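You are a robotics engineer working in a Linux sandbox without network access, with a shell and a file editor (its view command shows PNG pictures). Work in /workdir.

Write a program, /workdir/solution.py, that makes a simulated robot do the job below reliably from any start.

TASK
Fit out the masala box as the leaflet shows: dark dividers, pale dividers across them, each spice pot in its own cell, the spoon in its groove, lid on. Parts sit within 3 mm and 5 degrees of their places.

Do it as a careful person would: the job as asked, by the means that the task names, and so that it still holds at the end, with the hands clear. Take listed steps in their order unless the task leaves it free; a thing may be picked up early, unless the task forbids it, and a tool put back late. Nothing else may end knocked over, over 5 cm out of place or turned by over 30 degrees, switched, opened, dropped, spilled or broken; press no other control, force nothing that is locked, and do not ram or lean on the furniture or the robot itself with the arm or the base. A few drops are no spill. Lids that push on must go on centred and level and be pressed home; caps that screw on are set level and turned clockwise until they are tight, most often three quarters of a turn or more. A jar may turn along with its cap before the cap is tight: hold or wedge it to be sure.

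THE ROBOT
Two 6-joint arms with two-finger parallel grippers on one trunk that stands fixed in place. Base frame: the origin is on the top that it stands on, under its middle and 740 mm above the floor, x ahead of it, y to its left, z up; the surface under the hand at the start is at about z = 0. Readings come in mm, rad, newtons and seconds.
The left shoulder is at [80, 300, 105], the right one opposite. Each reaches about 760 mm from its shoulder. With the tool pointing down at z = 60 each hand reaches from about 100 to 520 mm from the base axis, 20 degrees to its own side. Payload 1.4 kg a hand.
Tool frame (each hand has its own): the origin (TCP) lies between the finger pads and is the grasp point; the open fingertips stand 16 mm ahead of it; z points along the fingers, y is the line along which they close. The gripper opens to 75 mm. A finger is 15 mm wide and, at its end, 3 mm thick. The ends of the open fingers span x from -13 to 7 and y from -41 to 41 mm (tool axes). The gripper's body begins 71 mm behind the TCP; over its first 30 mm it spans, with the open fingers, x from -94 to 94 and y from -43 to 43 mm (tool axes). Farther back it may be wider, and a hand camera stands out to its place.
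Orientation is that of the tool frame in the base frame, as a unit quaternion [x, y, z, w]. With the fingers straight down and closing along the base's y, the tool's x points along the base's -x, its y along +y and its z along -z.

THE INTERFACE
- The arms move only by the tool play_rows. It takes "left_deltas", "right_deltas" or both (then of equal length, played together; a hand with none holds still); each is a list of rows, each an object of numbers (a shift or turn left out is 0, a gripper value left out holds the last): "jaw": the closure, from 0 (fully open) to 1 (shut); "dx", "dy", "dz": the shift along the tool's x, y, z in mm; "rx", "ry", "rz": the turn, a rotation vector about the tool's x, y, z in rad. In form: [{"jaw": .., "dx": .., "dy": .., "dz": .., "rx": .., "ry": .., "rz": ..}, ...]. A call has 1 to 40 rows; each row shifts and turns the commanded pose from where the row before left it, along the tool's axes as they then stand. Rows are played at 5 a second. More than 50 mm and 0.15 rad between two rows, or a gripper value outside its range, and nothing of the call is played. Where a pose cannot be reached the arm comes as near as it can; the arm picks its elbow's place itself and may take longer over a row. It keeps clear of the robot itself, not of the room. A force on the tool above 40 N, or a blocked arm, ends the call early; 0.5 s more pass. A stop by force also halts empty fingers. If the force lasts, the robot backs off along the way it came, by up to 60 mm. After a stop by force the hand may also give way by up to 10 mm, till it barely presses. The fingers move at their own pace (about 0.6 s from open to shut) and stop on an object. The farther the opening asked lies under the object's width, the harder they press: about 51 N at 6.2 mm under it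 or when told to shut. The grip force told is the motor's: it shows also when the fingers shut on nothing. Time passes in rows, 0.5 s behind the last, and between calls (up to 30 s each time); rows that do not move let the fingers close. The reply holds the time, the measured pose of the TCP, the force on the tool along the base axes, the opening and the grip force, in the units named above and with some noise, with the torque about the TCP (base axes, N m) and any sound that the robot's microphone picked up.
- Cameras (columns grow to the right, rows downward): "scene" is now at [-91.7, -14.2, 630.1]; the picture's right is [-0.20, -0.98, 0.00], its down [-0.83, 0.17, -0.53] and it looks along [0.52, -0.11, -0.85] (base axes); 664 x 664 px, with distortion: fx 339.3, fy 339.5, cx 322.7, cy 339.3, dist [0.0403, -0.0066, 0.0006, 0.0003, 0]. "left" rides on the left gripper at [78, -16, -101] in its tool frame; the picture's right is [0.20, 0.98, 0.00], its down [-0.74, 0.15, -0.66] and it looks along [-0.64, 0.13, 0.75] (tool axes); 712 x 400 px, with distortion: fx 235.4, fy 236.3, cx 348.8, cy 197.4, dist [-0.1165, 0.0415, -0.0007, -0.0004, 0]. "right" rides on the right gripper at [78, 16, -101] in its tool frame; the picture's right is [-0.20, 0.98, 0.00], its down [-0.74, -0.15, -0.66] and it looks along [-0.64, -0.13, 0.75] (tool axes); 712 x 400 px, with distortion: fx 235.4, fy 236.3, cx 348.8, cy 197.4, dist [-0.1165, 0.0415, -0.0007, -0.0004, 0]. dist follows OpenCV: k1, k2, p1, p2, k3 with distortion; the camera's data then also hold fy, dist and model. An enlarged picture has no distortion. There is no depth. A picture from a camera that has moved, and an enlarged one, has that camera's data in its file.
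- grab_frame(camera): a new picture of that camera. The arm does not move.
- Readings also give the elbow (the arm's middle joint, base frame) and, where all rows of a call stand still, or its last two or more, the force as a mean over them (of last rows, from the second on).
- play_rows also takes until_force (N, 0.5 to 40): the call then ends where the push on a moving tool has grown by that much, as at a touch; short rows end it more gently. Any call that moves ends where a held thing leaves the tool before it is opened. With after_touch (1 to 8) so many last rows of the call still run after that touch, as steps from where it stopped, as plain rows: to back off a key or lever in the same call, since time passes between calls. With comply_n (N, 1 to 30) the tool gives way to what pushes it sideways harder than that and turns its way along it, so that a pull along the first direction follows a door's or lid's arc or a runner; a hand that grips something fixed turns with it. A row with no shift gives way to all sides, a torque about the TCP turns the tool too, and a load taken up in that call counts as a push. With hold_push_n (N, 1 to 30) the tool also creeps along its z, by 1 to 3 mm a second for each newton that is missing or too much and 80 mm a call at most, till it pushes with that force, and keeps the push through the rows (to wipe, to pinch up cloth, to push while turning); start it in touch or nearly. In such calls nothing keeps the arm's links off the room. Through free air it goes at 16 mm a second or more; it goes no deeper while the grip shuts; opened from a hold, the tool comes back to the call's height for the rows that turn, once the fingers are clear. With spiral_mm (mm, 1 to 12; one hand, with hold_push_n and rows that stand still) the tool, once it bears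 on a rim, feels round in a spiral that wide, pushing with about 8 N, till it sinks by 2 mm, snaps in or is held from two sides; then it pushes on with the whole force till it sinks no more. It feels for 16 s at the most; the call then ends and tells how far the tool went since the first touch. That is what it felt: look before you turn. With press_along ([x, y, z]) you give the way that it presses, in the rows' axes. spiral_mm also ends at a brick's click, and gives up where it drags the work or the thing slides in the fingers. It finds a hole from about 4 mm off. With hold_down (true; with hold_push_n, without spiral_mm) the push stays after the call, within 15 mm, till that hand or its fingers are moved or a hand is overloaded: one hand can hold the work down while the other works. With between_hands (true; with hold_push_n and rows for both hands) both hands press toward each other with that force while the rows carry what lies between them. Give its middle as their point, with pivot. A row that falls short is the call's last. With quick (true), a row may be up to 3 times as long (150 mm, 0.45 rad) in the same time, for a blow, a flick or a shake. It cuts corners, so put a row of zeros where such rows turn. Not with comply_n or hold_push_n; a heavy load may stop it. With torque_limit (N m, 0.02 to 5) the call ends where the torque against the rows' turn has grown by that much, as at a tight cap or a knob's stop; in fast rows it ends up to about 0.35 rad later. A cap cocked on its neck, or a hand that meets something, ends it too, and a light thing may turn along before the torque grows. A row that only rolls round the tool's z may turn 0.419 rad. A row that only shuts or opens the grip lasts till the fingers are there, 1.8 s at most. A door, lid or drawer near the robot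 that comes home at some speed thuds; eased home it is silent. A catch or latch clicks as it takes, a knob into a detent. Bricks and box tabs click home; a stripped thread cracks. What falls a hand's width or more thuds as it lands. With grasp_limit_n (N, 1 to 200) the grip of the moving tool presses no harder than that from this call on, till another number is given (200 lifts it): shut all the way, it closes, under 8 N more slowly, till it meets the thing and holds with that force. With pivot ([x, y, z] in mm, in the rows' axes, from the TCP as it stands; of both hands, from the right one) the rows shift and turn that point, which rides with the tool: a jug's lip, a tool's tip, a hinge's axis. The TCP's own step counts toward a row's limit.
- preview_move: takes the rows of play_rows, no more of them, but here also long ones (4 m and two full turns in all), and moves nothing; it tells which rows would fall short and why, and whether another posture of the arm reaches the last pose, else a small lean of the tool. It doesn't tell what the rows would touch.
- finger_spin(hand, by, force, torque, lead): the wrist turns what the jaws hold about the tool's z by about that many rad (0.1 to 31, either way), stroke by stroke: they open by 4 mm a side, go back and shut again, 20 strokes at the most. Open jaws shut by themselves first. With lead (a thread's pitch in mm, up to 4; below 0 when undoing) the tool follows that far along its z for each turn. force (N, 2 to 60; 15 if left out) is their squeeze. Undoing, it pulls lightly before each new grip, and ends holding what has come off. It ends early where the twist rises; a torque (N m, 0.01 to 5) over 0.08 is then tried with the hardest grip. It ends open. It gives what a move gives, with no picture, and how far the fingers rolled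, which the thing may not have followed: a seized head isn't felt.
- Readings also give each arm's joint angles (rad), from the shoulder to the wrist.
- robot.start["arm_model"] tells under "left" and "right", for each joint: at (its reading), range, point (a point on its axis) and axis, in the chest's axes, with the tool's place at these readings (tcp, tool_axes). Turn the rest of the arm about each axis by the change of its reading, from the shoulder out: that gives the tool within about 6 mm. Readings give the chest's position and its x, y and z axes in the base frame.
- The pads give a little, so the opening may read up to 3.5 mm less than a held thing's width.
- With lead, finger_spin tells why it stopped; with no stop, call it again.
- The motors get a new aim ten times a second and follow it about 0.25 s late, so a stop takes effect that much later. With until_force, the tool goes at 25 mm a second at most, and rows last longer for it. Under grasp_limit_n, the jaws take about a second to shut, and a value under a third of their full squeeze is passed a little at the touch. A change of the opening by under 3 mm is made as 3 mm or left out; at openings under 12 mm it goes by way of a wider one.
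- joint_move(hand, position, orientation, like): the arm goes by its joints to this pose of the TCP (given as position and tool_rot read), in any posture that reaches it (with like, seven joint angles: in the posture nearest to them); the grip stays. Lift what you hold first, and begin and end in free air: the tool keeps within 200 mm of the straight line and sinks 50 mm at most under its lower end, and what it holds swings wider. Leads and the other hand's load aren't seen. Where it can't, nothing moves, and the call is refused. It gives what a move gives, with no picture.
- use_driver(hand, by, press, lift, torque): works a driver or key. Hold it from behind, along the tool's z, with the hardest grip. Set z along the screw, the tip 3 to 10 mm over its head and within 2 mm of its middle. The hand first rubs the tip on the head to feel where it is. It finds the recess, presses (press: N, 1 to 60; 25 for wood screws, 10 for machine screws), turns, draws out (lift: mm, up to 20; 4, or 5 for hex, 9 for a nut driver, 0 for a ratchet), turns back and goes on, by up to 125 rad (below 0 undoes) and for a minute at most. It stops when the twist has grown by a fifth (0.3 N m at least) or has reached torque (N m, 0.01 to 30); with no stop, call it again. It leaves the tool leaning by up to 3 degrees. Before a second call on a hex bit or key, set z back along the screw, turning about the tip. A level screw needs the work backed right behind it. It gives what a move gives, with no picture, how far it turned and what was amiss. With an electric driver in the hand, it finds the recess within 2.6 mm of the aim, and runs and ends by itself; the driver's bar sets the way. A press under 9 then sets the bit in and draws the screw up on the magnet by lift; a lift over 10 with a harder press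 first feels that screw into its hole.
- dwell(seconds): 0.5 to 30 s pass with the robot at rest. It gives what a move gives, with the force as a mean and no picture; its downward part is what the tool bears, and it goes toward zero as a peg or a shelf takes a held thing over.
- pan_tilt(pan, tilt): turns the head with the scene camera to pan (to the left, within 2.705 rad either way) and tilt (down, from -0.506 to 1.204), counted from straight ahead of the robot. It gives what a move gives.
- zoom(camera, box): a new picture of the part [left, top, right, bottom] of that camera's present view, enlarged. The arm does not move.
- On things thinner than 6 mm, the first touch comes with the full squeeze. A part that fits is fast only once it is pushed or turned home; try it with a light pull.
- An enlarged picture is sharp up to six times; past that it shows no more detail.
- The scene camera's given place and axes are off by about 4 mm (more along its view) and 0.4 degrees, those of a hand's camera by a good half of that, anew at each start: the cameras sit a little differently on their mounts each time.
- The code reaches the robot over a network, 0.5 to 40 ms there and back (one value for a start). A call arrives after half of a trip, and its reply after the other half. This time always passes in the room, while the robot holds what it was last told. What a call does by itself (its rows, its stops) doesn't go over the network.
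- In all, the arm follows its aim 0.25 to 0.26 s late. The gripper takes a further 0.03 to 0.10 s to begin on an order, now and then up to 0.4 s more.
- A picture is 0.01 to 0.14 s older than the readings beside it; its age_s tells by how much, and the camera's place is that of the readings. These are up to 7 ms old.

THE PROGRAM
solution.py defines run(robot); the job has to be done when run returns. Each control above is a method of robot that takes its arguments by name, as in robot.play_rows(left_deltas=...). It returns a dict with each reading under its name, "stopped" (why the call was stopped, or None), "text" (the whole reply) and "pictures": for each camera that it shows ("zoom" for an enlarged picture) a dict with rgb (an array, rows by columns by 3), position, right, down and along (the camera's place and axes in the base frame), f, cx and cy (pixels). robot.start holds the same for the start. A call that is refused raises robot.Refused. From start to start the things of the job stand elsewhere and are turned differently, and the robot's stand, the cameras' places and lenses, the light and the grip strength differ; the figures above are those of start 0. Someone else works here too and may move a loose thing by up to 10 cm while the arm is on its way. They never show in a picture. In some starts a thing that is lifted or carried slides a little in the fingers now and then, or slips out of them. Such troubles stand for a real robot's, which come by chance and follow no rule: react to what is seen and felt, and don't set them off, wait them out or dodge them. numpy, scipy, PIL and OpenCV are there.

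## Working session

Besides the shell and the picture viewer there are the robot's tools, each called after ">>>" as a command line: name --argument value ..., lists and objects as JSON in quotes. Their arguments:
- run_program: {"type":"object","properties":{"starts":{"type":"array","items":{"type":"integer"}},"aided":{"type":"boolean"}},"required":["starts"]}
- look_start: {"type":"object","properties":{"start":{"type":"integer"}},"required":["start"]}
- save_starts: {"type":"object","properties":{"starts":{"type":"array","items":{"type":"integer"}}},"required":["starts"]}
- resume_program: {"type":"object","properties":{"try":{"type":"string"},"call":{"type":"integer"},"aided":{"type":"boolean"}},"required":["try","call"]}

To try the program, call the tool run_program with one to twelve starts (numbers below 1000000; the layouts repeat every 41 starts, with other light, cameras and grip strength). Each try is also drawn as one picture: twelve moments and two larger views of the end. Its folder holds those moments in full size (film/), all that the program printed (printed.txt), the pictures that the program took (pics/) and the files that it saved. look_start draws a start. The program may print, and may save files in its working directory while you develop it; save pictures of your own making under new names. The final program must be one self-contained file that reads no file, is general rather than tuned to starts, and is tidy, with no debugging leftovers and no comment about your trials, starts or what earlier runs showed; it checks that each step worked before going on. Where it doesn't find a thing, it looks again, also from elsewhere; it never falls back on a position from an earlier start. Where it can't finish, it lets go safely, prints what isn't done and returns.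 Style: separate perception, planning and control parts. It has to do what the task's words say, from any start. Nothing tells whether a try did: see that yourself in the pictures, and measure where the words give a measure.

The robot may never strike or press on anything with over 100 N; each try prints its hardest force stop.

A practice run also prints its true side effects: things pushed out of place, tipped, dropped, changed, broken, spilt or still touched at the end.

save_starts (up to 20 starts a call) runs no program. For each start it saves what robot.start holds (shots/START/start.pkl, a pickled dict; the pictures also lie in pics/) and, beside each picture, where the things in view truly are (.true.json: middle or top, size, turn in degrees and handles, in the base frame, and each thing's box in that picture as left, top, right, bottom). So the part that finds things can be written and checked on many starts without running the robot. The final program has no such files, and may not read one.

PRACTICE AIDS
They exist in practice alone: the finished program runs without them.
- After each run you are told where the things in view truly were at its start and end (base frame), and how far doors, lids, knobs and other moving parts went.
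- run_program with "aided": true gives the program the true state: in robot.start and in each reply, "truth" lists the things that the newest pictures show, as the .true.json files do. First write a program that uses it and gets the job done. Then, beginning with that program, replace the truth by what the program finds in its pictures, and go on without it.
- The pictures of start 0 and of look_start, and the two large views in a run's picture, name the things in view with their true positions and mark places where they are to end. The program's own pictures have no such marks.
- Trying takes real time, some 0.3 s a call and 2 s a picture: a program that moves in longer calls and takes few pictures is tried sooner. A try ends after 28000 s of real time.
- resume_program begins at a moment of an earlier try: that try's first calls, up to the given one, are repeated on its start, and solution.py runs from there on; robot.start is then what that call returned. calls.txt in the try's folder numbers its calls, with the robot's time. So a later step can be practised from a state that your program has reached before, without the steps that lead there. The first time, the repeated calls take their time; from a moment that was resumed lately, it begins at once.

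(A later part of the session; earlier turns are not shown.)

```bash
cd /workdir/dev; cat s/80_job.py
```

```text
# ======================================================================================
# The job
# ======================================================================================

class Job:
    # Sideways offsets for one try after another at putting a thing in, in units of its play.
    NUDGES = ((0, 0), (0, 0), (0.9, 0), (-0.9, 0), (0, 0.9), (0, -0.9))
    ATTEMPTS, ROUNDS = 7, 3

    def __init__(self, robot):
        self.world = World()
        self.arms = {hand: Arm(hand, robot.start, self.world.estimate) for hand in HANDS}
        self.eyes = Eyes(robot, self.arms, self.world)
        self.planner = Planner(self.world, self.arms)
        self.hands = Hands(robot, self.arms, self.planner)
        self.troubled, self.targets = False, {}

    # ---- getting to know the table ----

    def prepare(self):
        for arm in self.arms.values():
            self.eyes.calibrate_mount(arm.camera)
        self.eyes.survey(self.eyes.picture(self.eyes.scene))
        self.search(self.world.things)

    def park(self):
        for arm in sorted(self.arms.values(), key=lambda arm: arm.pose[2, 3]):
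            if self.world.load(arm):
                self.hands.travel(arm, self.planner.aside(arm))
            elif not arm.parked:
                self.hands.travel(arm, arm.park)

    def visit(self, arm, stances, most):
        """Takes an empty hand to so many of these stances as it can reach, and yields at each."""
        for q in stances:
            if most and self.hands.can_reach(arm, q):
                self.hands.travel(arm, q, FULL_OPENING)
                most -= 1
                yield

    def lookouts(self, things):
        """Brings one camera after another to look for these things, and yields it."""
        self.park()
        for pan in (0, 0.4, -0.4):
            self.eyes.turn_head(pan)
            yield self.eyes.scene
        if not any(self.world.load(arm) for arm in self.arms.values()):
            last_seen = [thing.last_seen[:3, 3] for thing in things if not thing.known and thing.last_seen is not None]
            for arm, point in self.planner.sweep(last_seen):
                for _ in self.visit(arm, self.planner.viewpoints(arm, point), 1):
                    yield arm.camera

    def search(self, things):
        """Looks round until these things are known. Returns those that were not found."""
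        if not all(thing.known for thing in things):
            for camera in self.lookouts(things):
                self.eyes.survey(self.eyes.picture(camera))
                if all(thing.known for thing in things):
                    break
        return [thing for thing in things if not thing.known]

    def take_stock(self):
        """Checks from afar that all that stands on the table is still where it was, and looks for what is not."""
        self.park()
        self.eyes.turn_head()
        whole = self.eyes.picture(self.eyes.scene)
        for thing in self.world.standing():
            if self.eyes.shown(whole, thing) > 0.7 and self.eyes.locate(self.eyes.look(whole.source, thing), thing) is None:
                log(f'   gone {thing.name}')
                thing.lose()
        self.eyes.survey(whole)
        self.troubled = False

    def calibrate(self, arm):
        if not arm.calibrated:
            done = 0
            for _ in self.visit(arm, self.planner.viewpoints(arm, self.world.box.pose[:3, 3]), 5):
                done += self.eyes.calibrate_arm(arm.camera)
                if done == 3:
                    break
            arm.calibrated = True

    def sight(self, arm, stand, view=None, nudged=0.2):
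        """Where the hand's camera sees a thing that stands on the table and may have been nudged."""
        stand.nudged(nudged)
        seen = self.eyes.locate(view or self.eyes.look(arm.camera, stand), stand)
        if seen is None:
            stand.lose()
            raise Trouble(f"the {stand.name} is not where it was")
        return seen

    # ---- taking ----

    def choose(self, thing, target):
        """The planner's best transfer among those that the robot says it can make."""
        for _ in range(20):
            transfer = self.planner.next_transfer(thing, self.world.box, target)
            arm, hover = transfer.arm, HANDLING[thing.kind].hover + 10
            if not arm.calibrated:
                self.calibrate(arm)
            elif not self.hands.can_work(arm, thing.pose @ transfer.grip, PICK_HOVER):
                self.planner.bar(arm, thing.pose @ transfer.grip)
            elif not self.hands.can_work(arm, transfer.goal @ transfer.grip, hover):
                self.planner.bar(arm, transfer.goal @ transfer.grip)
            else:
                return transfer
        raise Trouble(f"no arm can get at the {thing.name}")

    def take(self, thing, transfer):
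        arm, how = transfer.arm, HANDLING[thing.kind]
        stand, place = (thing, UPRIGHT) if thing.base is None else (thing.base, thing.place)
        near = how.holds[0][1] + 10
        self.hands.travel_to(arm, over(thing.pose @ transfer.grip, PICK_HOVER), approach_opening(thing))
        at = self.sight(arm, stand) @ place
        self.hands.go(arm, over(at @ transfer.grip, near))
        at = self.sight(arm, stand) @ place
        self.hands.settle(arm, over(at @ transfer.grip, near), 1.5, 6, 1.5)
        if self.hands.go(arm, at @ transfer.grip, 10) or arm.pose[2, 3] - (at @ transfer.grip)[2, 3] > 8:
            self.planner.bar(arm, at @ transfer.grip)
            raise Trouble(f"the fingers do not get down to the {thing.name}")
        self.hands.settle(arm, at @ transfer.grip, 1.5, 1.8, 1.5, 3)
        self.hands.jaws(arm, 0)
        if abs(arm.opening - how.width + 1) > 3:
            self.hands.jaws(arm, approach_opening(thing))
            raise Trouble(f"the fingers missed the {thing.name}")
        if thing.kind != "pot":
            at = self.sight(arm, stand, self.eyes.picture(arm.camera), 1.5) @ place
        stand.nudged(1.0)
        thing.gripped = centred(thing, inv(arm.pose) @ at)
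        thing.put(arm, thing.gripped)
        self.hands.go(arm, over(arm.pose, PICK_HOVER), 12)
        self.check_grip(arm)

    def lost_grip(self, arm):
        """Whether the hand's load has slipped out; it is then no longer known."""
        thing = self.world.load(arm)
        lost = thing is not None and arm.opening < 0.45 * HANDLING[thing.kind].width
        if lost:
            thing.lose()
        return lost

    def check_grip(self, arm):
        if self.lost_grip(arm):
            raise Trouble(f"the load slipped out of the {arm.hand} hand")

    # ---- setting down ----

    def measure(self, thing, transfer, nudged=0.2):
        """Finds how the thing sits in the hand; returns its place as the hand's camera sees that."""
        arm = transfer.arm
        self.check_grip(arm)
        view = self.eyes.picture(arm.camera)
        self.eyes.in_hand(view, thing)
        return self.sight(arm, transfer.base, view, nudged) @ transfer.target

    def line_up(self, thing, transfer, offset, play, tries=3):
        """Holds the thing at about this offset from its place; returns that place as the hand sees it."""
        for attempt in range(tries + 1):
            goal = self.measure(thing, transfer)
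            beside, above = misfit(thing, thing.pose, goal @ offset)
            level = lean_of(inv(goal) @ thing.pose) < (2 if thing.kind in ("pot", "spoon") else 0.9) * DEG
            log(f'   line {v6(inv(goal) @ thing.pose)} beside {beside:.1f}')
            if attempt == tries or beside < play and level and -4 < above < 5:
                return goal
            spare = np.clip(above, -2, 3) if attempt else 0
            self.hands.go(transfer.arm, goal @ offset @ shift(z=spare) @ inv(thing.place))

    def sink(self, thing, transfer, goal, height, limit):
        """Lowers the thing to this height over the goal, wiggling it if it stays above the limit.

        Returns its place as the hand then sees it, or None if it did not come down.
        """
        arm = transfer.arm
        home = self.hands.aim_for(arm, goal @ shift(z=(inv(goal) @ thing.pose)[2, 3]) @ inv(thing.place))
        down = raised(home, height - (inv(goal) @ thing.pose)[2, 3])
        self.hands.play(arm, straight(home, down, 3.0) + [down])
        for wiggles in (1, 2, 0):
            goal = self.measure(thing, transfer, 1.0)
            above = misfit(thing, thing.pose, goal)[1]
            log(f'   sink to {height}: over {above:.1f} limit {limit} off {v6(inv(goal) @ thing.pose)} F {arm.force}')
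            if above < limit or not wiggles:
                return goal if above < limit else None
            back = goal @ inv(grounded(inv(goal) @ thing.pose)) @ inv(goal)
            turn = 0 if thing.kind == "pot" else 0.4 * DEG * wiggles
            self.hands.wiggle(arm, raised(back @ arm.aim, -1.5), thing.place, 0.8 + 0.5 * wiggles, turn)

    def centre(self, thing, transfer, goal):
        """Slides a thing that has room in its place to the middle of it."""
        for _ in range(3):
            off = grounded(inv(goal) @ thing.pose)
            log(f'   centre {v6(inv(goal) @ thing.pose)}')
            if np.hypot(*off[:2, 3]) < 1.1:
                return
            aim = raised(pose(None, -goal[:3, :3] @ off[:3, 3]) @ transfer.arm.aim, 0.7)
            self.hands.play(transfer.arm, [aim, aim])
            goal = self.measure(thing, transfer, 0.5)

    def insert(self, thing, transfer):
        arm, how = transfer.arm, HANDLING[thing.kind]
        if how.hover > how.entry + 12:
            goal = self.line_up(thing, transfer, shift(z=how.hover + 8), 4, 2)
            self.hands.go(arm, goal @ shift(z=how.entry + 6) @ inv(thing.place), 8)
        for nudge in self.NUDGES:
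            aside = shift(*np.multiply(nudge, how.play))
            goal = self.line_up(thing, transfer, aside @ shift(z=how.entry + 6), how.play)
            above = arm.aim
            goal = self.sink(thing, transfer, goal @ aside, how.entry - 7, how.entry - 2)
            if goal is not None:
                goal = self.sink(thing, transfer, goal, -3, how.seated)
            if goal is not None:
                if thing.kind in ("pot", "spoon"):
                    self.centre(thing, transfer, goal)
                return
            self.hands.play(arm, straight(arm.aim, above, 6) + [above])
        raise Trouble(f"the {thing.name} does not go in")

    def set_down(self, thing, transfer):
        """Puts what the hand holds into the box."""
        arm, how = transfer.arm, HANDLING[thing.kind]
        self.hands.travel_to(arm, over(transfer.goal @ inv(thing.place), how.hover + 10))
        thing.haunts.append((transfer.base, transfer.target))
        self.insert(thing, transfer)
        self.check_grip(arm)
        self.hands.jaws(arm, how.release)
        thing.put(transfer.base, transfer.target)
        self.hands.go(arm, over(arm.pose, PICK_HOVER), 12)
        self.inspect(arm, thing)

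    def set_aside(self, thing, transfer):
        """Puts what the hand holds on the table."""
        arm, how = transfer.arm, HANDLING[thing.kind]
        self.hands.travel_to(arm, over(transfer.goal @ inv(thing.place), how.hover + 10))
        self.check_grip(arm)
        self.eyes.in_hand(self.eyes.picture(arm.camera), thing)
        tool = transfer.goal @ inv(thing.place)
        self.hands.go(arm, over(tool, 12))
        self.hands.settle(arm, over(tool, 12), 3, 3, 2)
        self.hands.go(arm, raised(tool, -3), 4)
        self.check_grip(arm)
        self.hands.jaws(arm, how.approach)
        thing.stand(grounded(transfer.goal), 3 + 15 * lean_of(transfer.goal))
        self.hands.go(arm, over(arm.pose, PICK_HOVER), 12)

    def unload(self, arm):
        """Sets the hand's load on any free spot."""
        thing = self.world.load(arm)
        for transfer in itertools.islice(self.planner.landings(arm, thing, inv(thing.place)), 8):
            if self.hands.can_work(arm, transfer.goal @ transfer.grip, PICK_HOVER):
                return self.set_aside(thing, transfer)
        raise Trouble(f"there is no room to put down the {thing.name}")

    def inspect(self, arm, thing):
        """Measures how a thing lies in the box."""
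        view = self.eyes.picture(arm.camera)
        box = self.sight(arm, self.world.box, view, 1.0)
        seen = self.eyes.in_base(view, thing, box @ thing.place)
        if seen is None:
            thing.lose()
            raise Trouble(f"the {thing.name} does not show in its place")
        log(f'   inspect {thing.name} {v6(inv(box @ thing.place) @ seen)}')
        thing.put(self.world.box, inv(box) @ seen)

    def review(self, things):
        """Measures from afar, with the hands out of the way, how these things lie in the box."""
        self.park()
        self.eyes.turn_head()
        view = self.eyes.look(self.eyes.scene, self.world.box)
        box = self.eyes.locate(view, self.world.box)
        for thing in things:
            if box is not None and thing.base is self.world.box:
                seen = self.eyes.in_base(view, thing, box @ thing.place)
                if seen is not None:
                    log(f'   review {thing.name} {v6(inv(box @ thing.place) @ seen)}')
                    place = inv(box) @ seen
                    agree = np.linalg.norm(place[:3, 3] - thing.place[:3, 3]) < 2.5 and lean_of(thing.place) < 3 * DEG
                    thing.put(self.world.box, between(thing.place, place, 0.6) if agree else place)

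    # ---- the whole of it ----

    def back_off(self):
        """Lifts the hands clear of the things, wherever a trouble has left them."""
        for arm in self.arms.values():
            self.lost_grip(arm)
            if arm.pose[2, 3] < 100:
                self.hands.play(arm, straight(arm.aim, raised(arm.aim, 100 - arm.pose[2, 3]), 12))

    def bring(self, thing, target):
        """Brings one part to its place in the box, starting afresh after each trouble."""
        box, transfer, failures, within = self.world.box, None, 0, CLOSE
        for _ in range(self.ATTEMPTS):
            try:
                if self.troubled:
                    self.take_stock()
                if self.search([box, thing]) or in_place(thing, box, target, within):
                    break
                if not isinstance(thing.base, Arm):
                    transfer, failures, within = self.choose(thing, target), 0, ROUGHLY
                    self.take(thing, transfer)
                if failures > 1 and thing.kind in ("pot", "lid"):
                    self.unload(transfer.arm)
                elif transfer.base is None:
                    self.set_aside(thing, transfer)
                else:
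                    self.set_down(thing, transfer)
            except Trouble:
                self.troubled, failures = True, failures + 1
                self.back_off()
        if isinstance(thing.base, Arm):
            raise Trouble(f"the {thing.name} could not be set down")

    def complete(self, placings):
        """Brings each part to its target. One that fails is tried again after the others."""
        box = self.world.box
        self.targets.update(placings)
        for _ in range(self.ROUNDS):
            left = [(thing, target) for thing, target in placings if not in_place(thing, box, target, CLOSE)]
            if not left:
                return
            for thing, target in left:
                checkpoint(self, thing.name)
                self.bring(thing, target)
            self.review([thing for thing, _ in placings])
        if not all(in_place(thing, box, target, ROUGHLY) for thing, target in placings):
            raise Trouble("not all parts could be brought to their places")

    def fit_out(self):
        """The leaflet's steps, in their order."""
        world = self.world
        for kind, slots in SLOTS.items():
            if self.search([world.box, world.rack]):
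                raise Trouble("the box or the divider rack cannot be found")
            self.complete(self.planner.pairing([divider for divider in world.dividers if divider.kind == kind], slots))
        self.complete([(world.pots[colour], cell) for colour, cell in CELLS.items()])
        self.complete([(world.spoon, GROOVE)])
        self.complete([(world.lid, LID_ON)])

    def clear_hands(self):
        """Puts down what a hand still holds and takes both hands out of the way."""
        for _ in range(3):
            try:
                for arm in self.arms.values():
                    if self.world.load(arm):
                        self.unload(arm)
                return self.park()
            except Trouble:
                self.back_off()
        print("The hands could not be cleared.")

    def undone(self):
        """The names of the parts that are not in their places."""
        return [thing.name for thing in self.world.things if thing.kind in HANDLING
                and not (thing in self.targets and in_place(thing, self.world.box, self.targets[thing], ALLOWED))]


def run(robot):
    job = Job(robot)
    try:
        job.prepare()
        job.fit_out()
    except Trouble as trouble:
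        print(f"Stopped: {trouble}.")
        job.back_off()
    job.clear_hands()
    undone = job.undone()
    print(f"Not in place: {', '.join(undone)}." if undone else "The masala box is fitted out.")
```

```bash
cd /workdir/dev; cat s/50_eyes.py
```

```text
# ======================================================================================
# Perception: the cameras at work
# ======================================================================================

class SceneCamera:
    """The camera on the head. Its unknowns tell how far its given pose is off."""

    name, arm, play = "scene", None, spread(0.3, 0.02)

    def __init__(self, picture, estimate):
        self.lens, self.given, self.estimate = Lens(picture), camera_pose(picture), estimate
        self.unknowns = estimate.add(np.r_[3, 3, 5, np.full(3, 0.3 * DEG)])

    @property
    def pose(self):
        return self.given @ twist(self.estimate.values[self.unknowns])


class HandCamera:
    """The camera on a hand. Its unknowns are those of the arm; its play is what they cannot explain."""

    play = spread(1.2, 0.2)

    def __init__(self, picture, arm):
        self.name, self.arm, self.unknowns = arm.hand, arm, arm.model.unknowns
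        self.lens, self.mount = Lens(picture), inv(arm.reading) @ camera_pose(picture)

    @property
    def pose(self):
        return self.arm.pose @ self.mount


class FingerOutline:
    """The open fingers' silhouette as their own camera sees it, in the tool's frame."""

    CORNERS = np.array([(-39.0, 0.8, -29.4), (-3.15, -1.4, 10.2), (7.0, -0.65, 12.6), (8.8, 1.5, 12.7),
                        (8.9, 6.3, -14.6), (9.15, 17.3, -41.5)])

    def __init__(self, opening):
        points, tangents = [], []
        for a, b, count in zip(self.CORNERS, self.CORNERS[1:], (32, 6, 2, 20, 24)):
            for side in (np.array([1, 1, 1]), np.array([1, -1, 1])):
                points.append((a + np.linspace(0.12, 0.88, count)[:, None] * (b - a) + (0, opening / 2, 0)) * side)
                tangents.append(np.tile((b - a) * side, (count, 1)))
        self.points, self.tangents = np.vstack(points), np.vstack(tangents)

    def outline(self, eye):
        return self.points, self.tangents

    def hides(self, eye, points, skin):
        return np.zeros(len(points), bool)


def alone(shape):
    return [(shape, np.eye(4))]


def cover_ball(view, centre, radius):
    way = centre - view.camera[:3, 3]
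    across = np.cross(way, (0.01, 0.02, 1))
    across /= np.linalg.norm(across)
    view.cover(centre + circle(radius, 0, 12)[:, :2] @ (across, np.cross(way, across) / np.linalg.norm(way)), 1)


class Eyes:
    """Takes pictures and keeps the world's things, and the arms' models, in step with them."""

    # The least score at which each kind of thing counts as seen where nothing was known of it.
    ENOUGH = {"leaflet": 0.7, "box": 0.56, "lid": 0.58, "rack": 0.55, "rest": 0.5, "pot": 0.55,
              "spoon": 0.45, "dark": 0.5, "pale": 0.5}
    # By how much a fit has to be better before a part counts as having left the pose that it should have.
    CLEARLY = {"lid": 0.06, "pot": 0.05, "spoon": 0.13, "dark": 0.08, "pale": 0.08}
    # Turns of a thing that its pattern on the map leaves open.
    LOOKALIKES = {"box": (0, 90, 180, 270), "rest": (0, 180)}
    # Ever wider searches round a known place: beside it, in height, in lean, and by how much ENOUGH is eased.
    WIDENINGS = ((0.5, 0.3, 0.1, 0.2), (5, 3, 0.7, 0.14), (13, 6, 1.5, 0.05))

    def __init__(self, robot, arms, world):
        self.robot, self.arms, self.world, self.estimate = robot, arms, world, world.estimate
        picture = robot.start["pictures"]["scene"]
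        self.scene = SceneCamera(picture, self.estimate)
        self.head = self.home = tuple(robot.start["head pan, tilt"])
        self.table_chroma = None
        self.table_chroma, self.brightness = table_colour(self._view(self.scene, picture))
        world.widen_table(TopView(self._view(self.scene, picture), 0, self.brightness).table_points())

    # ---- pictures ----

    def _view(self, camera, picture):
        if camera is self.scene:
            camera.given = camera_pose(picture)
        view = View(picture, camera, self.table_chroma)
        for arm in self.arms.values():
            tool, fingers = arm.pose, finger_points(arm.opening)
            for side in (-1, 1):
                view.cover(apply(tool, fingers[fingers[:, 1] * side > 0]), view.lens.f[0] / 120)
            if arm is camera.arm:
                view.cover(apply(tool, grid((-94, -40, 20), (-50, 0, 50), (-56, -100))))
                continue
            body = body_balls(arm.hand)
            balls = [*np.c_[apply(tool, body[:, :3]), body[:, 3]], *arm_balls(arm.hand, arm.q),
                     *((*BASES[arm.hand][:2], z, 48) for z in (40, 100))]
            for *centre, radius in balls:
                cover_ball(view, np.array(centre), radius)
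        return view

    def turn_head(self, pan=0.0):
        """Turns the head to this angle from where it first looked."""
        head = (self.home[0] + pan, self.home[1])
        if head != self.head:
            self.robot.pan_tilt(pan=head[0], tilt=head[1])
            self.head = head
            self.estimate.loosen(self.scene.unknowns, np.r_[np.ones(3), np.full(3, 0.1 * DEG)])

    def picture(self, camera):
        return self._view(camera, self.robot.grab_frame(camera=camera.name)["pictures"][camera.name])

    def close_up(self, camera, points, most=6.0):
        """An enlarged picture of the region round these points."""
        lens = camera.lens
        pixels = np.clip(lens.pixels(apply(inv(camera.pose), points)), 0, lens.size - 1)
        low, high = pixels.min(0), pixels.max(0)
        size = lens.size * np.clip(((high - low + 8) / lens.size).max(), 1 / most, 0.99)
        corner = np.clip((low + high - size) / 2, 0, lens.size - 1 - size)
        box = [int(value) for value in (*corner, *(corner + size))]
        return self._view(camera, self.robot.zoom(camera=camera.name, box=box)["pictures"]["zoom"])

    def look(self, camera, thing):
        """A picture of a thing, enlarged if the thing is small or far."""
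        if camera is self.scene or thing.kind in ("pot", "rest", "spoon"):
            return self.close_up(camera, self._extent(thing, thing.pose, 20))
        return self.picture(camera)

    def _extent(self, thing, at, margin):
        corners = np.vstack([apply(T, shape.corners) for shape, T in self.world.group(thing)])
        return apply(at, grid(*zip(corners.min(0) - (margin, margin, 0), corners.max(0) + (margin, margin, 0))))

    def shown(self, view, thing):
        """The share of a thing's outline that nothing else should hide in this view."""
        points = apply(thing.pose, thing.shape.points[::7])
        hidden = hidden_by(self.world.around(thing), view.camera[:3, 3], points)
        return np.mean(view.open_at(view.project(points)) & ~hidden)

    # ---- from fits to the estimate ----

    def _play(self, camera, at):
        carry = adjoint(inv(at) @ camera.pose)
        return carry @ camera.play @ carry.T

    def _doubt(self, camera, thing=None, at=None):
        """The covariance of the pose at which a camera should see a thing, or else a fixed pose."""
        if thing is None:
            return self.estimate.doubt(lambda: inv(camera.pose) @ at, camera.unknowns) + self._play(camera, at)
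        return (self.estimate.doubt(lambda: inv(camera.pose) @ thing.pose, camera.unknowns + thing.unknowns)
                + self._play(camera, thing.pose))

    def _learn(self, view, thing, fit, slop=0.0):
        """Takes in a fit of a thing that stands on the table. Returns its pose as the camera sees it then."""
        camera, seen = view.source, inv(view.camera) @ fit.pose
        along_sight = np.r_[inv(seen)[:3, 3], 0, 0, 0] * 0.6 / thing.radius
        noise = (fit.noise + self._play(camera, fit.pose) + np.outer(along_sight, along_sight)
                 + spread(slop, (0.5, 0.5, 30) if thing.kind == "pot" else 0.05 + 0.2 * slop))
        sighting = (lambda: inv(camera.pose) @ thing.pose, camera.unknowns + thing.unknowns, seen, noise)
        if self.estimate.surprise(*sighting) > 25:
            thing.nudged(20)
        self.estimate.learn(*sighting)
        view.camera = camera.pose
        return view.camera @ seen

    def _seen(self, fit, thing, least=60, ease=0.0):
        return fit.score >= self.ENOUGH[thing.kind] - ease and fit.count >= least

    # ---- calibration ----

    def calibrate_mount(self, camera):
        """Finds how a camera sits on its hand from where the open fingers show. Returns whether that worked."""
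        arm = camera.arm
        fingers, carry = FingerOutline(arm.opening), adjoint(camera.mount)
        views = [self.picture(camera), self.close_up(camera, apply(arm.pose, fingers.points))]
        for view in views:
            view.covered[:] = 0
        fit = Fit(views, alone(fingers), arm.pose, carry @ spread((2, 2, 3.5), 0.25) @ carry.T, starts=300)
        if fit.score > 0.6:
            camera.mount = inv(fit.pose) @ camera.pose
        return fit.score > 0.6

    def calibrate_arm(self, camera):
        """Teaches an arm's model from one view of all that stands on the table. Returns whether that worked."""
        box, leaflet, view = self.world.box, self.world.leaflet, self.picture(camera)
        parts = [(shape, inv(box.pose) @ T) for shape, T in self.world.around(leaflet)]
        others = [(leaflet.shape, leaflet.pose)] if leaflet.known else []
        fit = Fit([view], parts, box.pose, self._doubt(camera, box), others, starts=400)
        if fit.score < 0.5 or fit.count < 300:
            return False
        self._learn(view, box, fit, slop=0.5)
        return True

    # ---- searching ----

    def survey(self, view):
        """Looks in one view for all that stands on the table and is not known."""
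        brightness = self._table_brightness(view)
        if view.source is self.scene:
            self.world.widen_table(TopView(view, 0, brightness).table_points())
        for thing in (self.world.box, self.world.leaflet, self.world.lid, self.world.rack, self.world.rest):
            if not thing.known:
                self._search(view, thing, brightness)
                view.camera = view.source.pose
        if any(pot.place is None for pot in self.world.pots.values()):
            self._search_pots(view, brightness)
        for thing in self.world.things:
            if thing.place is None:
                self._search_haunts(view, thing)

    def _table_brightness(self, view):
        bare = (view.foreign < 0.05) & (view.covered == 0)
        return np.median(view.logs[bare, 1]) if bare.sum() > 2000 else self.brightness

    def _unexplained(self, top):
        """Where on a map there is room for something that is not known yet."""
        points = top.points.reshape(-1, 3)
        free = self.world.inside_table(points) > 0
        for shape, T in self.world.around():
            local = apply(inv(T), points[free])
            outside = np.maximum(shape.bounds[0] - local, local - shape.bounds[1])[:, :2].max(1)
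            free[free] = outside > (-20 if shape is LEAFLET else 5)
        return free.reshape(top.open.shape)

    def _search(self, view, thing, brightness):
        camera, (height, pattern) = view.source, pattern_of(thing, self.world)
        top = TopView(view, height, brightness)
        upright = pose(ry(LEAFLET_LEAN if thing.kind == "leaflet" else 0))
        places = top.places(pattern, self._unexplained(top))
        if thing.last_seen is not None and view.open_at(view.project(thing.last_seen[:3, 3])):
            places.insert(0, grounded(thing.last_seen))
        for place in places:
            near = view if thing.kind == "leaflet" else self.close_up(camera, self._extent(thing, place, 25))
            guesses = [place @ flat(0, 0, turn * DEG) @ upright for turn in self.LOOKALIKES.get(thing.kind, (0,))]
            fit = max((Fit([near], self.world.group(thing), guess,
                           spread((7, 7, 1), (0.2, 0.2, 3.5)) + self._doubt(camera, at=guess), self.world.around(thing))
                       for guess in guesses), key=lambda fit: fit.score)
            if self._seen(fit, thing, 150):
                if thing.kind == "leaflet":
                    thing.put(None, grounded(fit.pose @ inv(upright)) @ upright)
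                else:
                    thing.stand(grounded(fit.pose), 30)
                    self._learn(near, thing, fit)
                return

    def _search_pots(self, view, brightness):
        camera, pots = view.source, self.world.pots
        missing = [colour for colour, pot in pots.items() if pot.place is None]
        top = TopView(view, POT_HEIGHT, brightness)
        top.open &= ~hidden_by(self.world.around(), view.camera[:3, 3], top.points.reshape(-1, 3)).reshape(top.open.shape)
        found = []
        for place in top.discs(self._unexplained(top), len(missing) + 5):
            if len(found) < len(missing) and all(apart(place, fit.pose) > 45 for _, fit, _ in found):
                near = self.close_up(camera, apply(place, grid((-50, 50), (-50, 50), (0, POT_HEIGHT))), 5)
                cov = spread((4, 4, 1), (0.2, 0.2, 0.01)) + self._doubt(camera, at=place)
                fit = Fit([near], alone(POT), place, cov, self.world.around())
                colour = top_colour(near, fit.pose, brightness)
                if fit.score >= self.ENOUGH["pot"] and fit.count > 80 and colour is not None:
                    found.append((near, fit, colour))
        gaps = np.array([[colour_gap(colour, name) for name in missing] for *_, colour in found]).reshape(-1, len(missing))
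        for i, j in zip(*linear_sum_assignment(gaps)):
            (near, fit, colour), pot = found[i], pots[missing[j]]
            log(f'   colour {missing[j]} {colour * 100} gap {gaps[i, j]:.2f} next {sorted(colour_gap(colour, n) for n in CELLS if n != missing[j])[0]:.2f} {camera.name}')
            if gaps[i, j] < 0.4:
                pot.stand(grounded(fit.pose), 30)
                self._learn(near, pot, fit)

    def _search_haunts(self, view, thing):
        """Looks for a lost part where it has lain before or was about to be put."""
        for base, place in reversed(thing.haunts):
            if base.known and self.shown(view, base) > 0.5:
                near = self.look(view.source, base)
                at = self.locate(near, base)
                seen = None if at is None else self.in_base(near, thing, at @ place)
                if seen is not None:
                    thing.put(base, inv(at) @ seen)
                    return

    # ---- measuring what is known ----

    def locate(self, view, thing):
        """The pose at which a camera sees a thing that stands on the table, or None.

        It is off by what the arm's model is off, so the hand reaches it all the better.
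        """
        parts, others = self.world.group(thing), self.world.around(thing)
        if thing.kind == "rack":  # its dividers lean this way or that
            parts, others = parts[:1], others + [(shape, thing.pose @ T) for shape, T in parts[1:]]
        doubt, carry, best = self._doubt(view.source, thing), adjoint(inv(thing.lie)), None
        for beside, height, lean, ease in self.WIDENINGS:
            turn = 0.01 if thing.round else beside / thing.radius / DEG
            wider = carry @ spread((beside, beside, height), (lean, lean, turn)) @ carry.T
            fit = Fit([view], parts, thing.pose, doubt + wider, others, int(120 + 30 * beside))
            neighbour = any(shape is thing.shape and apart(T, fit.pose) < 30 for shape, T in others)
            if self._seen(fit, thing, ease=ease) and not neighbour and (best is None or fit.score > best.score + 0.03):
                best = fit
            if best is not None and (best.score > max(self.ENOUGH[thing.kind], thing.score - 0.04) or beside > 1):
                thing.score = best.score
                return self._learn(view, thing, best)
        return None

    def _either(self, views, thing, guess, narrow, wide):
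        """Fits a single part twice. Returns the narrow fit, and the wide one if that is clearly better, else None."""
        fit, wider = (Fit(views, alone(thing.shape), guess, cov, self.world.around(thing), starts)
                      for cov, starts in ((narrow, 60), (narrow + wide, 250)))
        better = wider.score * min(1.0, wider.count / max(fit.count, 1)) ** 0.5 > fit.score + self.CLEARLY[thing.kind]
        if better: log(f'   SLID {v6(inv(fit.pose) @ wider.pose)}')
        return fit, (wider if better else None)

    def in_base(self, view, thing, guess):
        """The pose of a part that should lie in or on another at this guess, or None."""
        if thing.kind in SLOTS:
            fit = Fit([view], alone(thing.shape), guess, spread((0.6, 0.6, 0.5), (1.5, 0.3, 0.3)), self.world.around(thing))
            return guess if self._seen(fit, thing, 30) else None
        if thing.kind != "lid" and view.source is not self.scene:
            view = self.close_up(view.source, self._extent(thing, guess, 5))
        spin = 0.01 if thing.kind == "pot" else 1.0
        fit, wider = self._either([view], thing, guess, spread((1.5, 1.5, 0.2), (0.2, 0.2, spin)),
                                  spread((2, 2, 5), (4, 4, 2 * spin)))
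        if wider and change(guess, wider.pose)[2] > -1:  # nothing lies lower than its place
            fit = wider
        return fit.pose if self._seen(fit, thing, 30) else None

    def in_hand(self, view, thing):
        """Finds how a thing sits between the fingers, also if it has slid there. Returns whether it shows."""
        arm, carry = thing.base, adjoint(inv(thing.gripped) @ shift(z=9))
        spin = spread(0, (0, 0, 1.0 if thing.kind == "lid" else 0.0))
        slide = carry @ spread((5, 0.01, 5), (0.01, 7, 0.01)) @ carry.T + 16 * spin
        guess, firm = arm.pose @ thing.gripped, spread((1.0, 0.4, 1.0), (0.7, 1.0, 0.5))
        if thing.kind in SLOTS:
            ends = apply(thing.pose, thing.shape.corners)
            near_end = ends[apply(inv(arm.pose), ends)[:, 0] > 0]
            view = self.close_up(arm.camera, np.vstack([near_end, apply(arm.pose, grid((0, 75), (-12, 12), (-10, 10)))]))
            firm = spread((0.5, 0.35, 0.4), 0.5)
        elif thing.kind == "lid":
            guess = thing.pose
        else:
            view = self.close_up(arm.camera, self._extent(thing, thing.pose, 3))
        fit, slid = self._either([view], thing, guess, carry @ firm @ carry.T + spin, slide)
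        if not self._seen(slid or fit, thing, 30):
            return False
        thing.put(arm, inv(arm.pose) @ (slid or fit).pose)
        if slid:
            thing.gripped = thing.place
        return True
```

```bash
cd /workdir/dev; cat s/45_search.py s/35_world.py s/20_kit.py
```

```text
# ======================================================================================
# Perception: finding the parts from afar, by their colours on a top-down map
# ======================================================================================

# Red and blue against green, and brightness against the table's, all as logarithms.
POT_COLOURS = {"yellow": (0.29, -1.39, 0.22), "red": (1.07, -0.14, -0.79), "green": (-0.22, -0.71, 0.08),
               "black": (0.09, -0.06, -0.78), "white": (0.02, -0.05, 0.49), "brown": (0.33, -0.35, -0.48),
               "orange": (0.69, -0.72, -0.21), "pink": (0.63, 0.19, -0.2), "beige": (0.12, -0.3, 0.29)}
MATERIALS = {"wood": ((0.36, -0.29, -0.7), (0.17, 0.17, 0.6)), "pale": ((0.15, -0.34, 0.1), (0.17, 0.17, 0.35)),
             "dark": ((0.1, -0.12, -1.2), (0.25, 0.25, 0.45)), "paper": ((0.02, -0.07, 0.35), (0.09, 0.09, 0.4))}


def table_colour(view):
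    """The commonest chroma in front of the robot, and the brightness that goes with it."""
    pixels = view.project(grid(np.arange(0, 600, 8), np.arange(-500, 500, 8), [0]))
    logs = sample(view.logs, pixels[None, view.open_at(pixels)])[0]
    tints = chroma(logs)
    counts, reds, blues = np.histogram2d(*tints.T, bins=50, range=((-1, 1), (-1, 1)))
    red, blue = np.unravel_index(cv2.blur(counts, (3, 3)).argmax(), counts.shape)
    alike = np.hypot(*(tints - (reds[red] + 0.02, blues[blue] + 0.02)).T) < 0.1
    return np.median(tints[alike], 0), np.median(logs[alike, 1])


def frame_of(x, y, width):
    """The four strips that lie round a rectangle of these half sizes."""
    return [(-x - width, x + width, s * y, s * (y + width)) for s in (-1, 1)] + \
           [(s * x, s * (x + width), -y, y) for s in (-1, 1)]


def pattern_of(thing, world):
    """How a thing looks from above: the height to look at, and strips that show or lack a material."""
    if thing.kind == "box":
        return 20, [("wood", 1.0, frame_of(76, 92, 16)), ("foreign", 0.7, [(-70, 70, -85, 85)]),
                    ("wood", -0.7, frame_of(110, 126, 12))]
    if thing.kind == "lid":
        return 24, [("wood", 1.0, frame_of(86, 102, 12)), ("wood", -0.3, frame_of(112, 128, 10)),
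                    ("wood", -1.0, [(-62, 62, 22, 78), (-62, 62, -78, -22)])]
    if thing.kind == "leaflet":
        return 0, [("paper", 1.0, [(3, 110, -195, 195)]), ("paper", -1.0, [(-30, -6, -210, 210)]),
                   ("paper", -0.5, [(-20, 70, 235, 265), (-20, 70, -265, -235)])]
    if thing.kind == "rack":
        strips = [(part.kind, 0.3, [(-85, 85, part.place[1, 3] - 5, part.place[1, 3] + 5)]) for part in world.on(thing)]
        return 20, strips + [("foreign", 0.5, [(-50, 50, -45, 45)]), ("foreign", -0.5, frame_of(100, 62, 10))]
    if thing.kind == "rest":
        return 12, [("pale", 1.0, [(-52, 52, -4, 4)]), ("foreign", 0.3, [(-38, 38, -11, 11)]),
                    ("foreign", -1.0, frame_of(64, 24, 10))]
    raise ValueError(thing.kind)


class TopView:
    """A view laid out as a map at one height."""

    CELL, LOW, HIGH = 3.0, np.array([-200.0, -850.0]), np.array([950.0, 900.0])

    def __init__(self, view, z, brightness):
        x, y = np.meshgrid(*(np.arange(a, b, self.CELL) for a, b in zip(self.LOW, self.HIGH)))
        self.points = np.stack([x, y, np.full_like(x, z)], -1)
        pixels = view.project(self.points)
        logs = sample(view.logs, pixels)
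        self.open = view.open_at(pixels)
        self.colour = np.dstack([chroma(logs), logs[..., 1] - brightness])
        self.foreign = sample(view.foreign, pixels)[..., 0]

    def material(self, name):
        if name == "foreign":
            share = self.foreign
        else:
            middle, width = MATERIALS[name]
            share = np.exp(-0.5 * (((self.colour - middle) / width) ** 2).sum(-1))
        return np.where(self.open, share, 0.3).astype(np.float32)

    def table_points(self):
        """The outline of the largest patch of the table's colour."""
        bare = cv2.morphologyEx((self.open & (self.foreign < 0.1)).astype(np.uint8), cv2.MORPH_OPEN, np.ones((5, 5)))
        _, labels, stats, _ = cv2.connectedComponentsWithStats(bare)
        large = 1 + np.flatnonzero(stats[1:, cv2.CC_STAT_AREA] * self.CELL ** 2 > 100 ** 2)
        return self.points[np.isin(labels, large)][:, :2]

    def _peaks(self, scores, count, gap):
        scores = scores.copy()
        for _ in range(count):
            row, column = np.unravel_index(scores.argmax(), scores.shape)
            yield scores[row, column], row, column
            cv2.circle(scores, (int(column), int(row)), int(gap / self.CELL), -9, -1)

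    def places(self, pattern, allowed, count=3):
        """The poses at which a pattern fits best."""
        reach = int(1.42 * max(np.abs(strips).max() for _, _, strips in pattern) / self.CELL) + 1
        offsets = np.stack(np.meshgrid(*[np.arange(-reach, reach + 1) * self.CELL] * 2), -1)
        maps = {name: self.material(name) for name, _, _ in pattern}
        yaws, scores = np.arange(0, 360, 6) * DEG, []
        for yaw in yaws:
            x, y = np.moveaxis(offsets @ rz(yaw)[:2, :2], -1, 0)
            kernels = dict.fromkeys(maps, 0.0)
            for name, weight, strips in pattern:
                inside = np.any([((x - a) * (x - b) <= 0) & ((y - c) * (y - d) <= 0) for a, b, c, d in strips], 0)
                kernels[name] = kernels[name] + weight * inside / inside.sum()
            scores.append(sum(cv2.filter2D(maps[name], -1, kernels[name].astype(np.float32)) for name in maps))
        best, which = np.where(allowed, np.max(scores, 0), -9).astype(np.float32), np.argmax(scores, 0)
        return [flat(*self.points[row, column, :2], yaws[which[row, column]])
                for _, row, column in self._peaks(best, count, 30)]

    def discs(self, allowed, count):
        """The places that look most like a pot's top: an even disc that differs from what lies round it."""
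        offsets = np.arange(-12, 13) * self.CELL
        radius = np.hypot(*np.meshgrid(offsets, offsets))
        disc, ring = (((a <= radius) & (radius <= b)).astype(np.float32) for a, b in ((0, 17), (28, 35)))
        disc, ring = disc / disc.sum(), ring / ring.sum()
        colour = (self.colour * (1, 1, 0.6)).astype(np.float32)
        inner = cv2.filter2D(colour, -1, disc)
        uneven = np.sqrt(np.maximum(cv2.filter2D(colour ** 2, -1, disc) - inner ** 2, 0).sum(-1))
        foreign = self.material("foreign")
        scores = cv2.filter2D(foreign, -1, disc) - cv2.filter2D(foreign, -1, ring) - 1.5 * uneven
        peaks = self._peaks(np.where(allowed & self.open, scores, -9).astype(np.float32), count, 36)
        return [flat(*self.points[row, column, :2]) for score, row, column in peaks if score > 0.05]


def top_colour(view, pot, brightness):
    """The colour of a pot's top at this pose, or None where too little of it shows."""
    pixels = view.project(apply(pot, np.vstack([circle(r, POT_HEIGHT, r * 2) for r in (5, 11, 17)])))
    shown = view.open_at(pixels)
    if shown.mean() < 0.3:
        return None
    logs = np.median(sample(view.logs, pixels[None, shown])[0], 0)
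    return np.r_[chroma(logs), logs[1] - brightness]


def colour_gap(colour, name):
    return np.linalg.norm((colour - POT_COLOURS[name]) * (1, 0.8, 0.5))


# ======================================================================================
# What is known about the table
# ======================================================================================

class Thing:
    """A part with its pose. place is counted from its base: another thing, an arm, or None for the table.

    haunts are the bases and places where it has lain or was about to be put.
    """

    def __init__(self, estimate, name, kind, shape):
        self.estimate, self.name, self.kind, self.shape = estimate, name, kind, shape
        self.base, self.place, self.unknowns, self.lie = None, None, [], UPRIGHT
        self.gripped, self.last_seen, self.haunts = None, None, []
        self.radius, self.score = np.linalg.norm(shape.bounds[1, :2]), 0.0

    @property
    def known(self):
        return self.place is not None and (not isinstance(self.base, Thing) or self.base.known)

    @property
    def pose(self):
        if self.unknowns:
            return self.place @ flat(*self.estimate.values[self.unknowns]) @ self.lie
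        return self.place if self.base is None else self.base.pose @ self.place

    @property
    def fallen(self):
        return lean_of(self.lie) > 15 * DEG

    @property
    def round(self):
        """Whether it looks the same however it is turned on the table."""
        return self.kind == "pot" and not self.fallen

    def put(self, base, place):
        self.base, self.place, self.unknowns, self.lie = base, place, [], UPRIGHT

    def stand(self, place, doubt, lie=UPRIGHT):
        """Has it rest within about this distance of a place on the table; lie is its pose over that place."""
        self.put(None, place)
        self.unknowns, self.lie = self.estimate.add(np.zeros(3)), lie
        self.nudged(doubt)

    def nudged(self, by):
        if self.unknowns:
            self.estimate.loosen(self.unknowns, (by, by, 0 if self.round else by / self.radius))

    def lose(self):
        if self.known:
            self.last_seen = self.pose
        self.put(None, None)


class World:
    def __init__(self):
        self.estimate = Estimate()
        self.things = []
        self.leaflet = self._new("leaflet", "leaflet", LEAFLET)
        self.box, self.lid = self._new("box", "box", BOX), self._new("lid", "lid", LID)
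        self.rack, self.rest = self._new("divider rack", "rack", RACK), self._new("spoon rest", "rest", SPOON_REST)
        self.spoon = self._new("spoon", "spoon", SPOON, self.rest, shift(z=SPOON_REST_HEIGHT))
        self.dividers = [self._new(f"{kind} divider", kind, DARK if kind == "dark" else PALE, self.rack, place)
                         for kind, place in RACKED]
        self.pots = {colour: self._new(f"{colour} pot", "pot", POT) for colour in CELLS}
        self.table = np.vstack([circle(70, 0, 8)[:, :2] + (x, base[1]) for base in BASES.values() for x in (-180, 60)])

    def _new(self, name, kind, shape, base=None, place=None):
        thing = Thing(self.estimate, name, kind, shape)
        self.things.append(thing)
        if base is not None:
            thing.put(base, place)
            thing.haunts.append((base, place))
        return thing

    def on(self, base):
        return [thing for thing in self.things if thing.base is base and thing.place is not None]

    def standing(self):
        """The parts that are known to stand on the table."""
        return [thing for thing in self.things if thing.unknowns]

    def group(self, thing):
        """The shapes of a thing and of what it carries, with their poses in its frame."""
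        return [(thing.shape, np.eye(4))] + [(part.shape, part.place) for part in self.on(thing)]

    def load(self, arm):
        return next(iter(self.on(arm)), None)

    def around(self, thing=None):
        """The shapes and poses of all that is known, but for this thing and what it carries."""
        return [(other.shape, other.pose) for other in self.things
                if other.known and (thing is None or thing not in (other, other.base))]

    def widen_table(self, points):
        self.table = cv2.convexHull(np.vstack([self.table, points]).astype(np.float32))[:, 0]

    def inside_table(self, points):
        """How far each point lies inside the table's edge, seen from above."""
        sides = np.roll(self.table, -1, 0) - self.table
        inward = sides[:, ::-1] * (-1, 1) / np.linalg.norm(sides, axis=1)[:, None]
        return (points[:, :2] @ inward.T - (self.table * inward).sum(1)).min(1)


# ======================================================================================
# The parts of the kit and their places, from the leaflet
#
# Each part's frame lies under its middle. The box's x runs along the groove to the right and
# its y from the groove to the back.
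# ======================================================================================

FLOOR, LEDGE, RIM = 6.0, 24.0, 34.0
GRID_Y, PITCH, SLOT = 16.0, 58.0, 2.6
DIVIDER_HALF, DIVIDER_HEIGHT = 87.0, 26.0
POT_RADIUS, POT_HEIGHT = 25.0, 42.0
SPOON_REST_HEIGHT = 12.0
LEAFLET_LEAN = 30 * DEG


def unslotted(half):
    """The stretches of a wall or a divider that lie beside its two slots."""
    inner, outer = PITCH / 2 - SLOT, PITCH / 2 + SLOT
    return (-half, -outer), (-inner, inner), (outer, half)


def box_shape():
    front, back = GRID_Y - 88, GRID_Y + 88
    blocks = [(-98, 98, -114, 114, 0, FLOOR), (-63, 63, -104, -77, FLOOR, 20),
              (-88, 88, back, 108, FLOOR, RIM), (-88, 88, -108, -104, FLOOR, RIM), (-88, 88, -77, front, FLOOR, RIM)]
    for s in (-1, 1):
        blocks += [(s * 92, s * 98, -114, 114, FLOOR, LEDGE), (-92, 92, s * 108, s * 114, FLOOR, LEDGE),
                   (s * 88, s * 92, -108, 108, FLOOR, RIM), (s * 63, s * 88, -104, -77, FLOOR, RIM)]
        blocks += [(a, b, GRID_Y + s * 85, GRID_Y + s * 88, FLOOR, RIM) for a, b in unslotted(88)]
        blocks += [(s * 85, s * 88, GRID_Y + a, GRID_Y + b, FLOOR, RIM) for a, b in unslotted(85)]
    return Shape(blocks)


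def divider_shape(notches_up):
    whole, notched = ((0, 13), (13, 26)) if notches_up else ((13, 26), (0, 13))
    return Shape([(-DIVIDER_HALF, DIVIDER_HALF, -2, 2, *whole)]
                 + [(a, b, -2, 2, *notched) for a, b in unslotted(DIVIDER_HALF)], step=2.0, fewest=7)


def lid_shape():
    blocks = [(-84, 84, -5, 5, 30, 33)]
    for s in (-1, 1):
        blocks += [(s * 93, s * 98, -114, 114, 0, 30), (-93, 93, s * 109, s * 114, 0, 30),
                   (s * 84, s * 98, -114, 114, 30, 33), (-84, 84, s * 100, s * 114, 30, 33)]
    return Shape(blocks, drums=[(0, 0, 9, 45, 55)])


BOX, LID = box_shape(), lid_shape()
DARK, PALE = divider_shape(True), divider_shape(False)
POT = Shape(drums=[(0, 0, 25.2, 0, 41)], step=2.0,
            rings=[(0, 0, 25.45, 6.65), (0, 0, 25.35, 29.7), (0, 0, 25.6, 41.05), (0, 0, 22.3, 41.9)])
SPOON = Shape([(-56, 35, -4.4, 4.4, 2, 5.4)], drums=[(45, 0, 9, 0.5, 3.2)], step=1.5, fewest=4,
              rings=[(45, 0, 11.1, 6.5), (45, 0, 9.7, 6.5), (45, 0, 6.7, 3.3)])
RACK = Shape([(-55, 55, -50, 50, 0, FLOOR)]
             + [(s * 39, s * 55, y0, y1, FLOOR, 15) for s in (-1, 1)
                for y0, y1 in ((-50, -44.8), (-39.2, -16.8), (-11.2, 11.2), (16.8, 39.2), (44.8, 50))])
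SPOON_REST = Shape([(-40, 40, -15, 15, 0, 3), (-40, -32, -15, 15, 3, 12), (32, 40, -15, 15, 3, 12)])
LEAFLET = Shape([(0, 1, -210, 210, 0, 300)], step=6.0)

# Where the dividers stand in their rack, and where they go in the box.
RACKED = [(kind, shift(0, y, FLOOR)) for kind, y in (("dark", 42), ("dark", 14), ("pale", -14), ("pale", -42))]
SLOTS = {"dark": [flat(0, GRID_Y + s * PITCH / 2, 0, FLOOR) for s in (1, -1)],
         "pale": [flat(s * PITCH / 2, GRID_Y, 90 * DEG, FLOOR) for s in (1, -1)]}

# The tall parts show this far from where they are, seen against the box's edges from its front.
LOOK_OFF = shift(-0.3, 0.8)

# The pots, row by row from the back and each row from the left.
POT_ROWS = (("yellow", "red", "green"), ("black", "white", "brown"), ("orange", "pink", "beige"))
CELLS = {colour: shift((column - 1) * PITCH, GRID_Y + (1 - row) * PITCH, FLOOR) @ LOOK_OFF
         for row, colours in enumerate(POT_ROWS) for column, colour in enumerate(colours)}
GROOVE = shift(0, -90.5, 20)
LID_ON = shift(0, 0, LEDGE) @ LOOK_OFF
```

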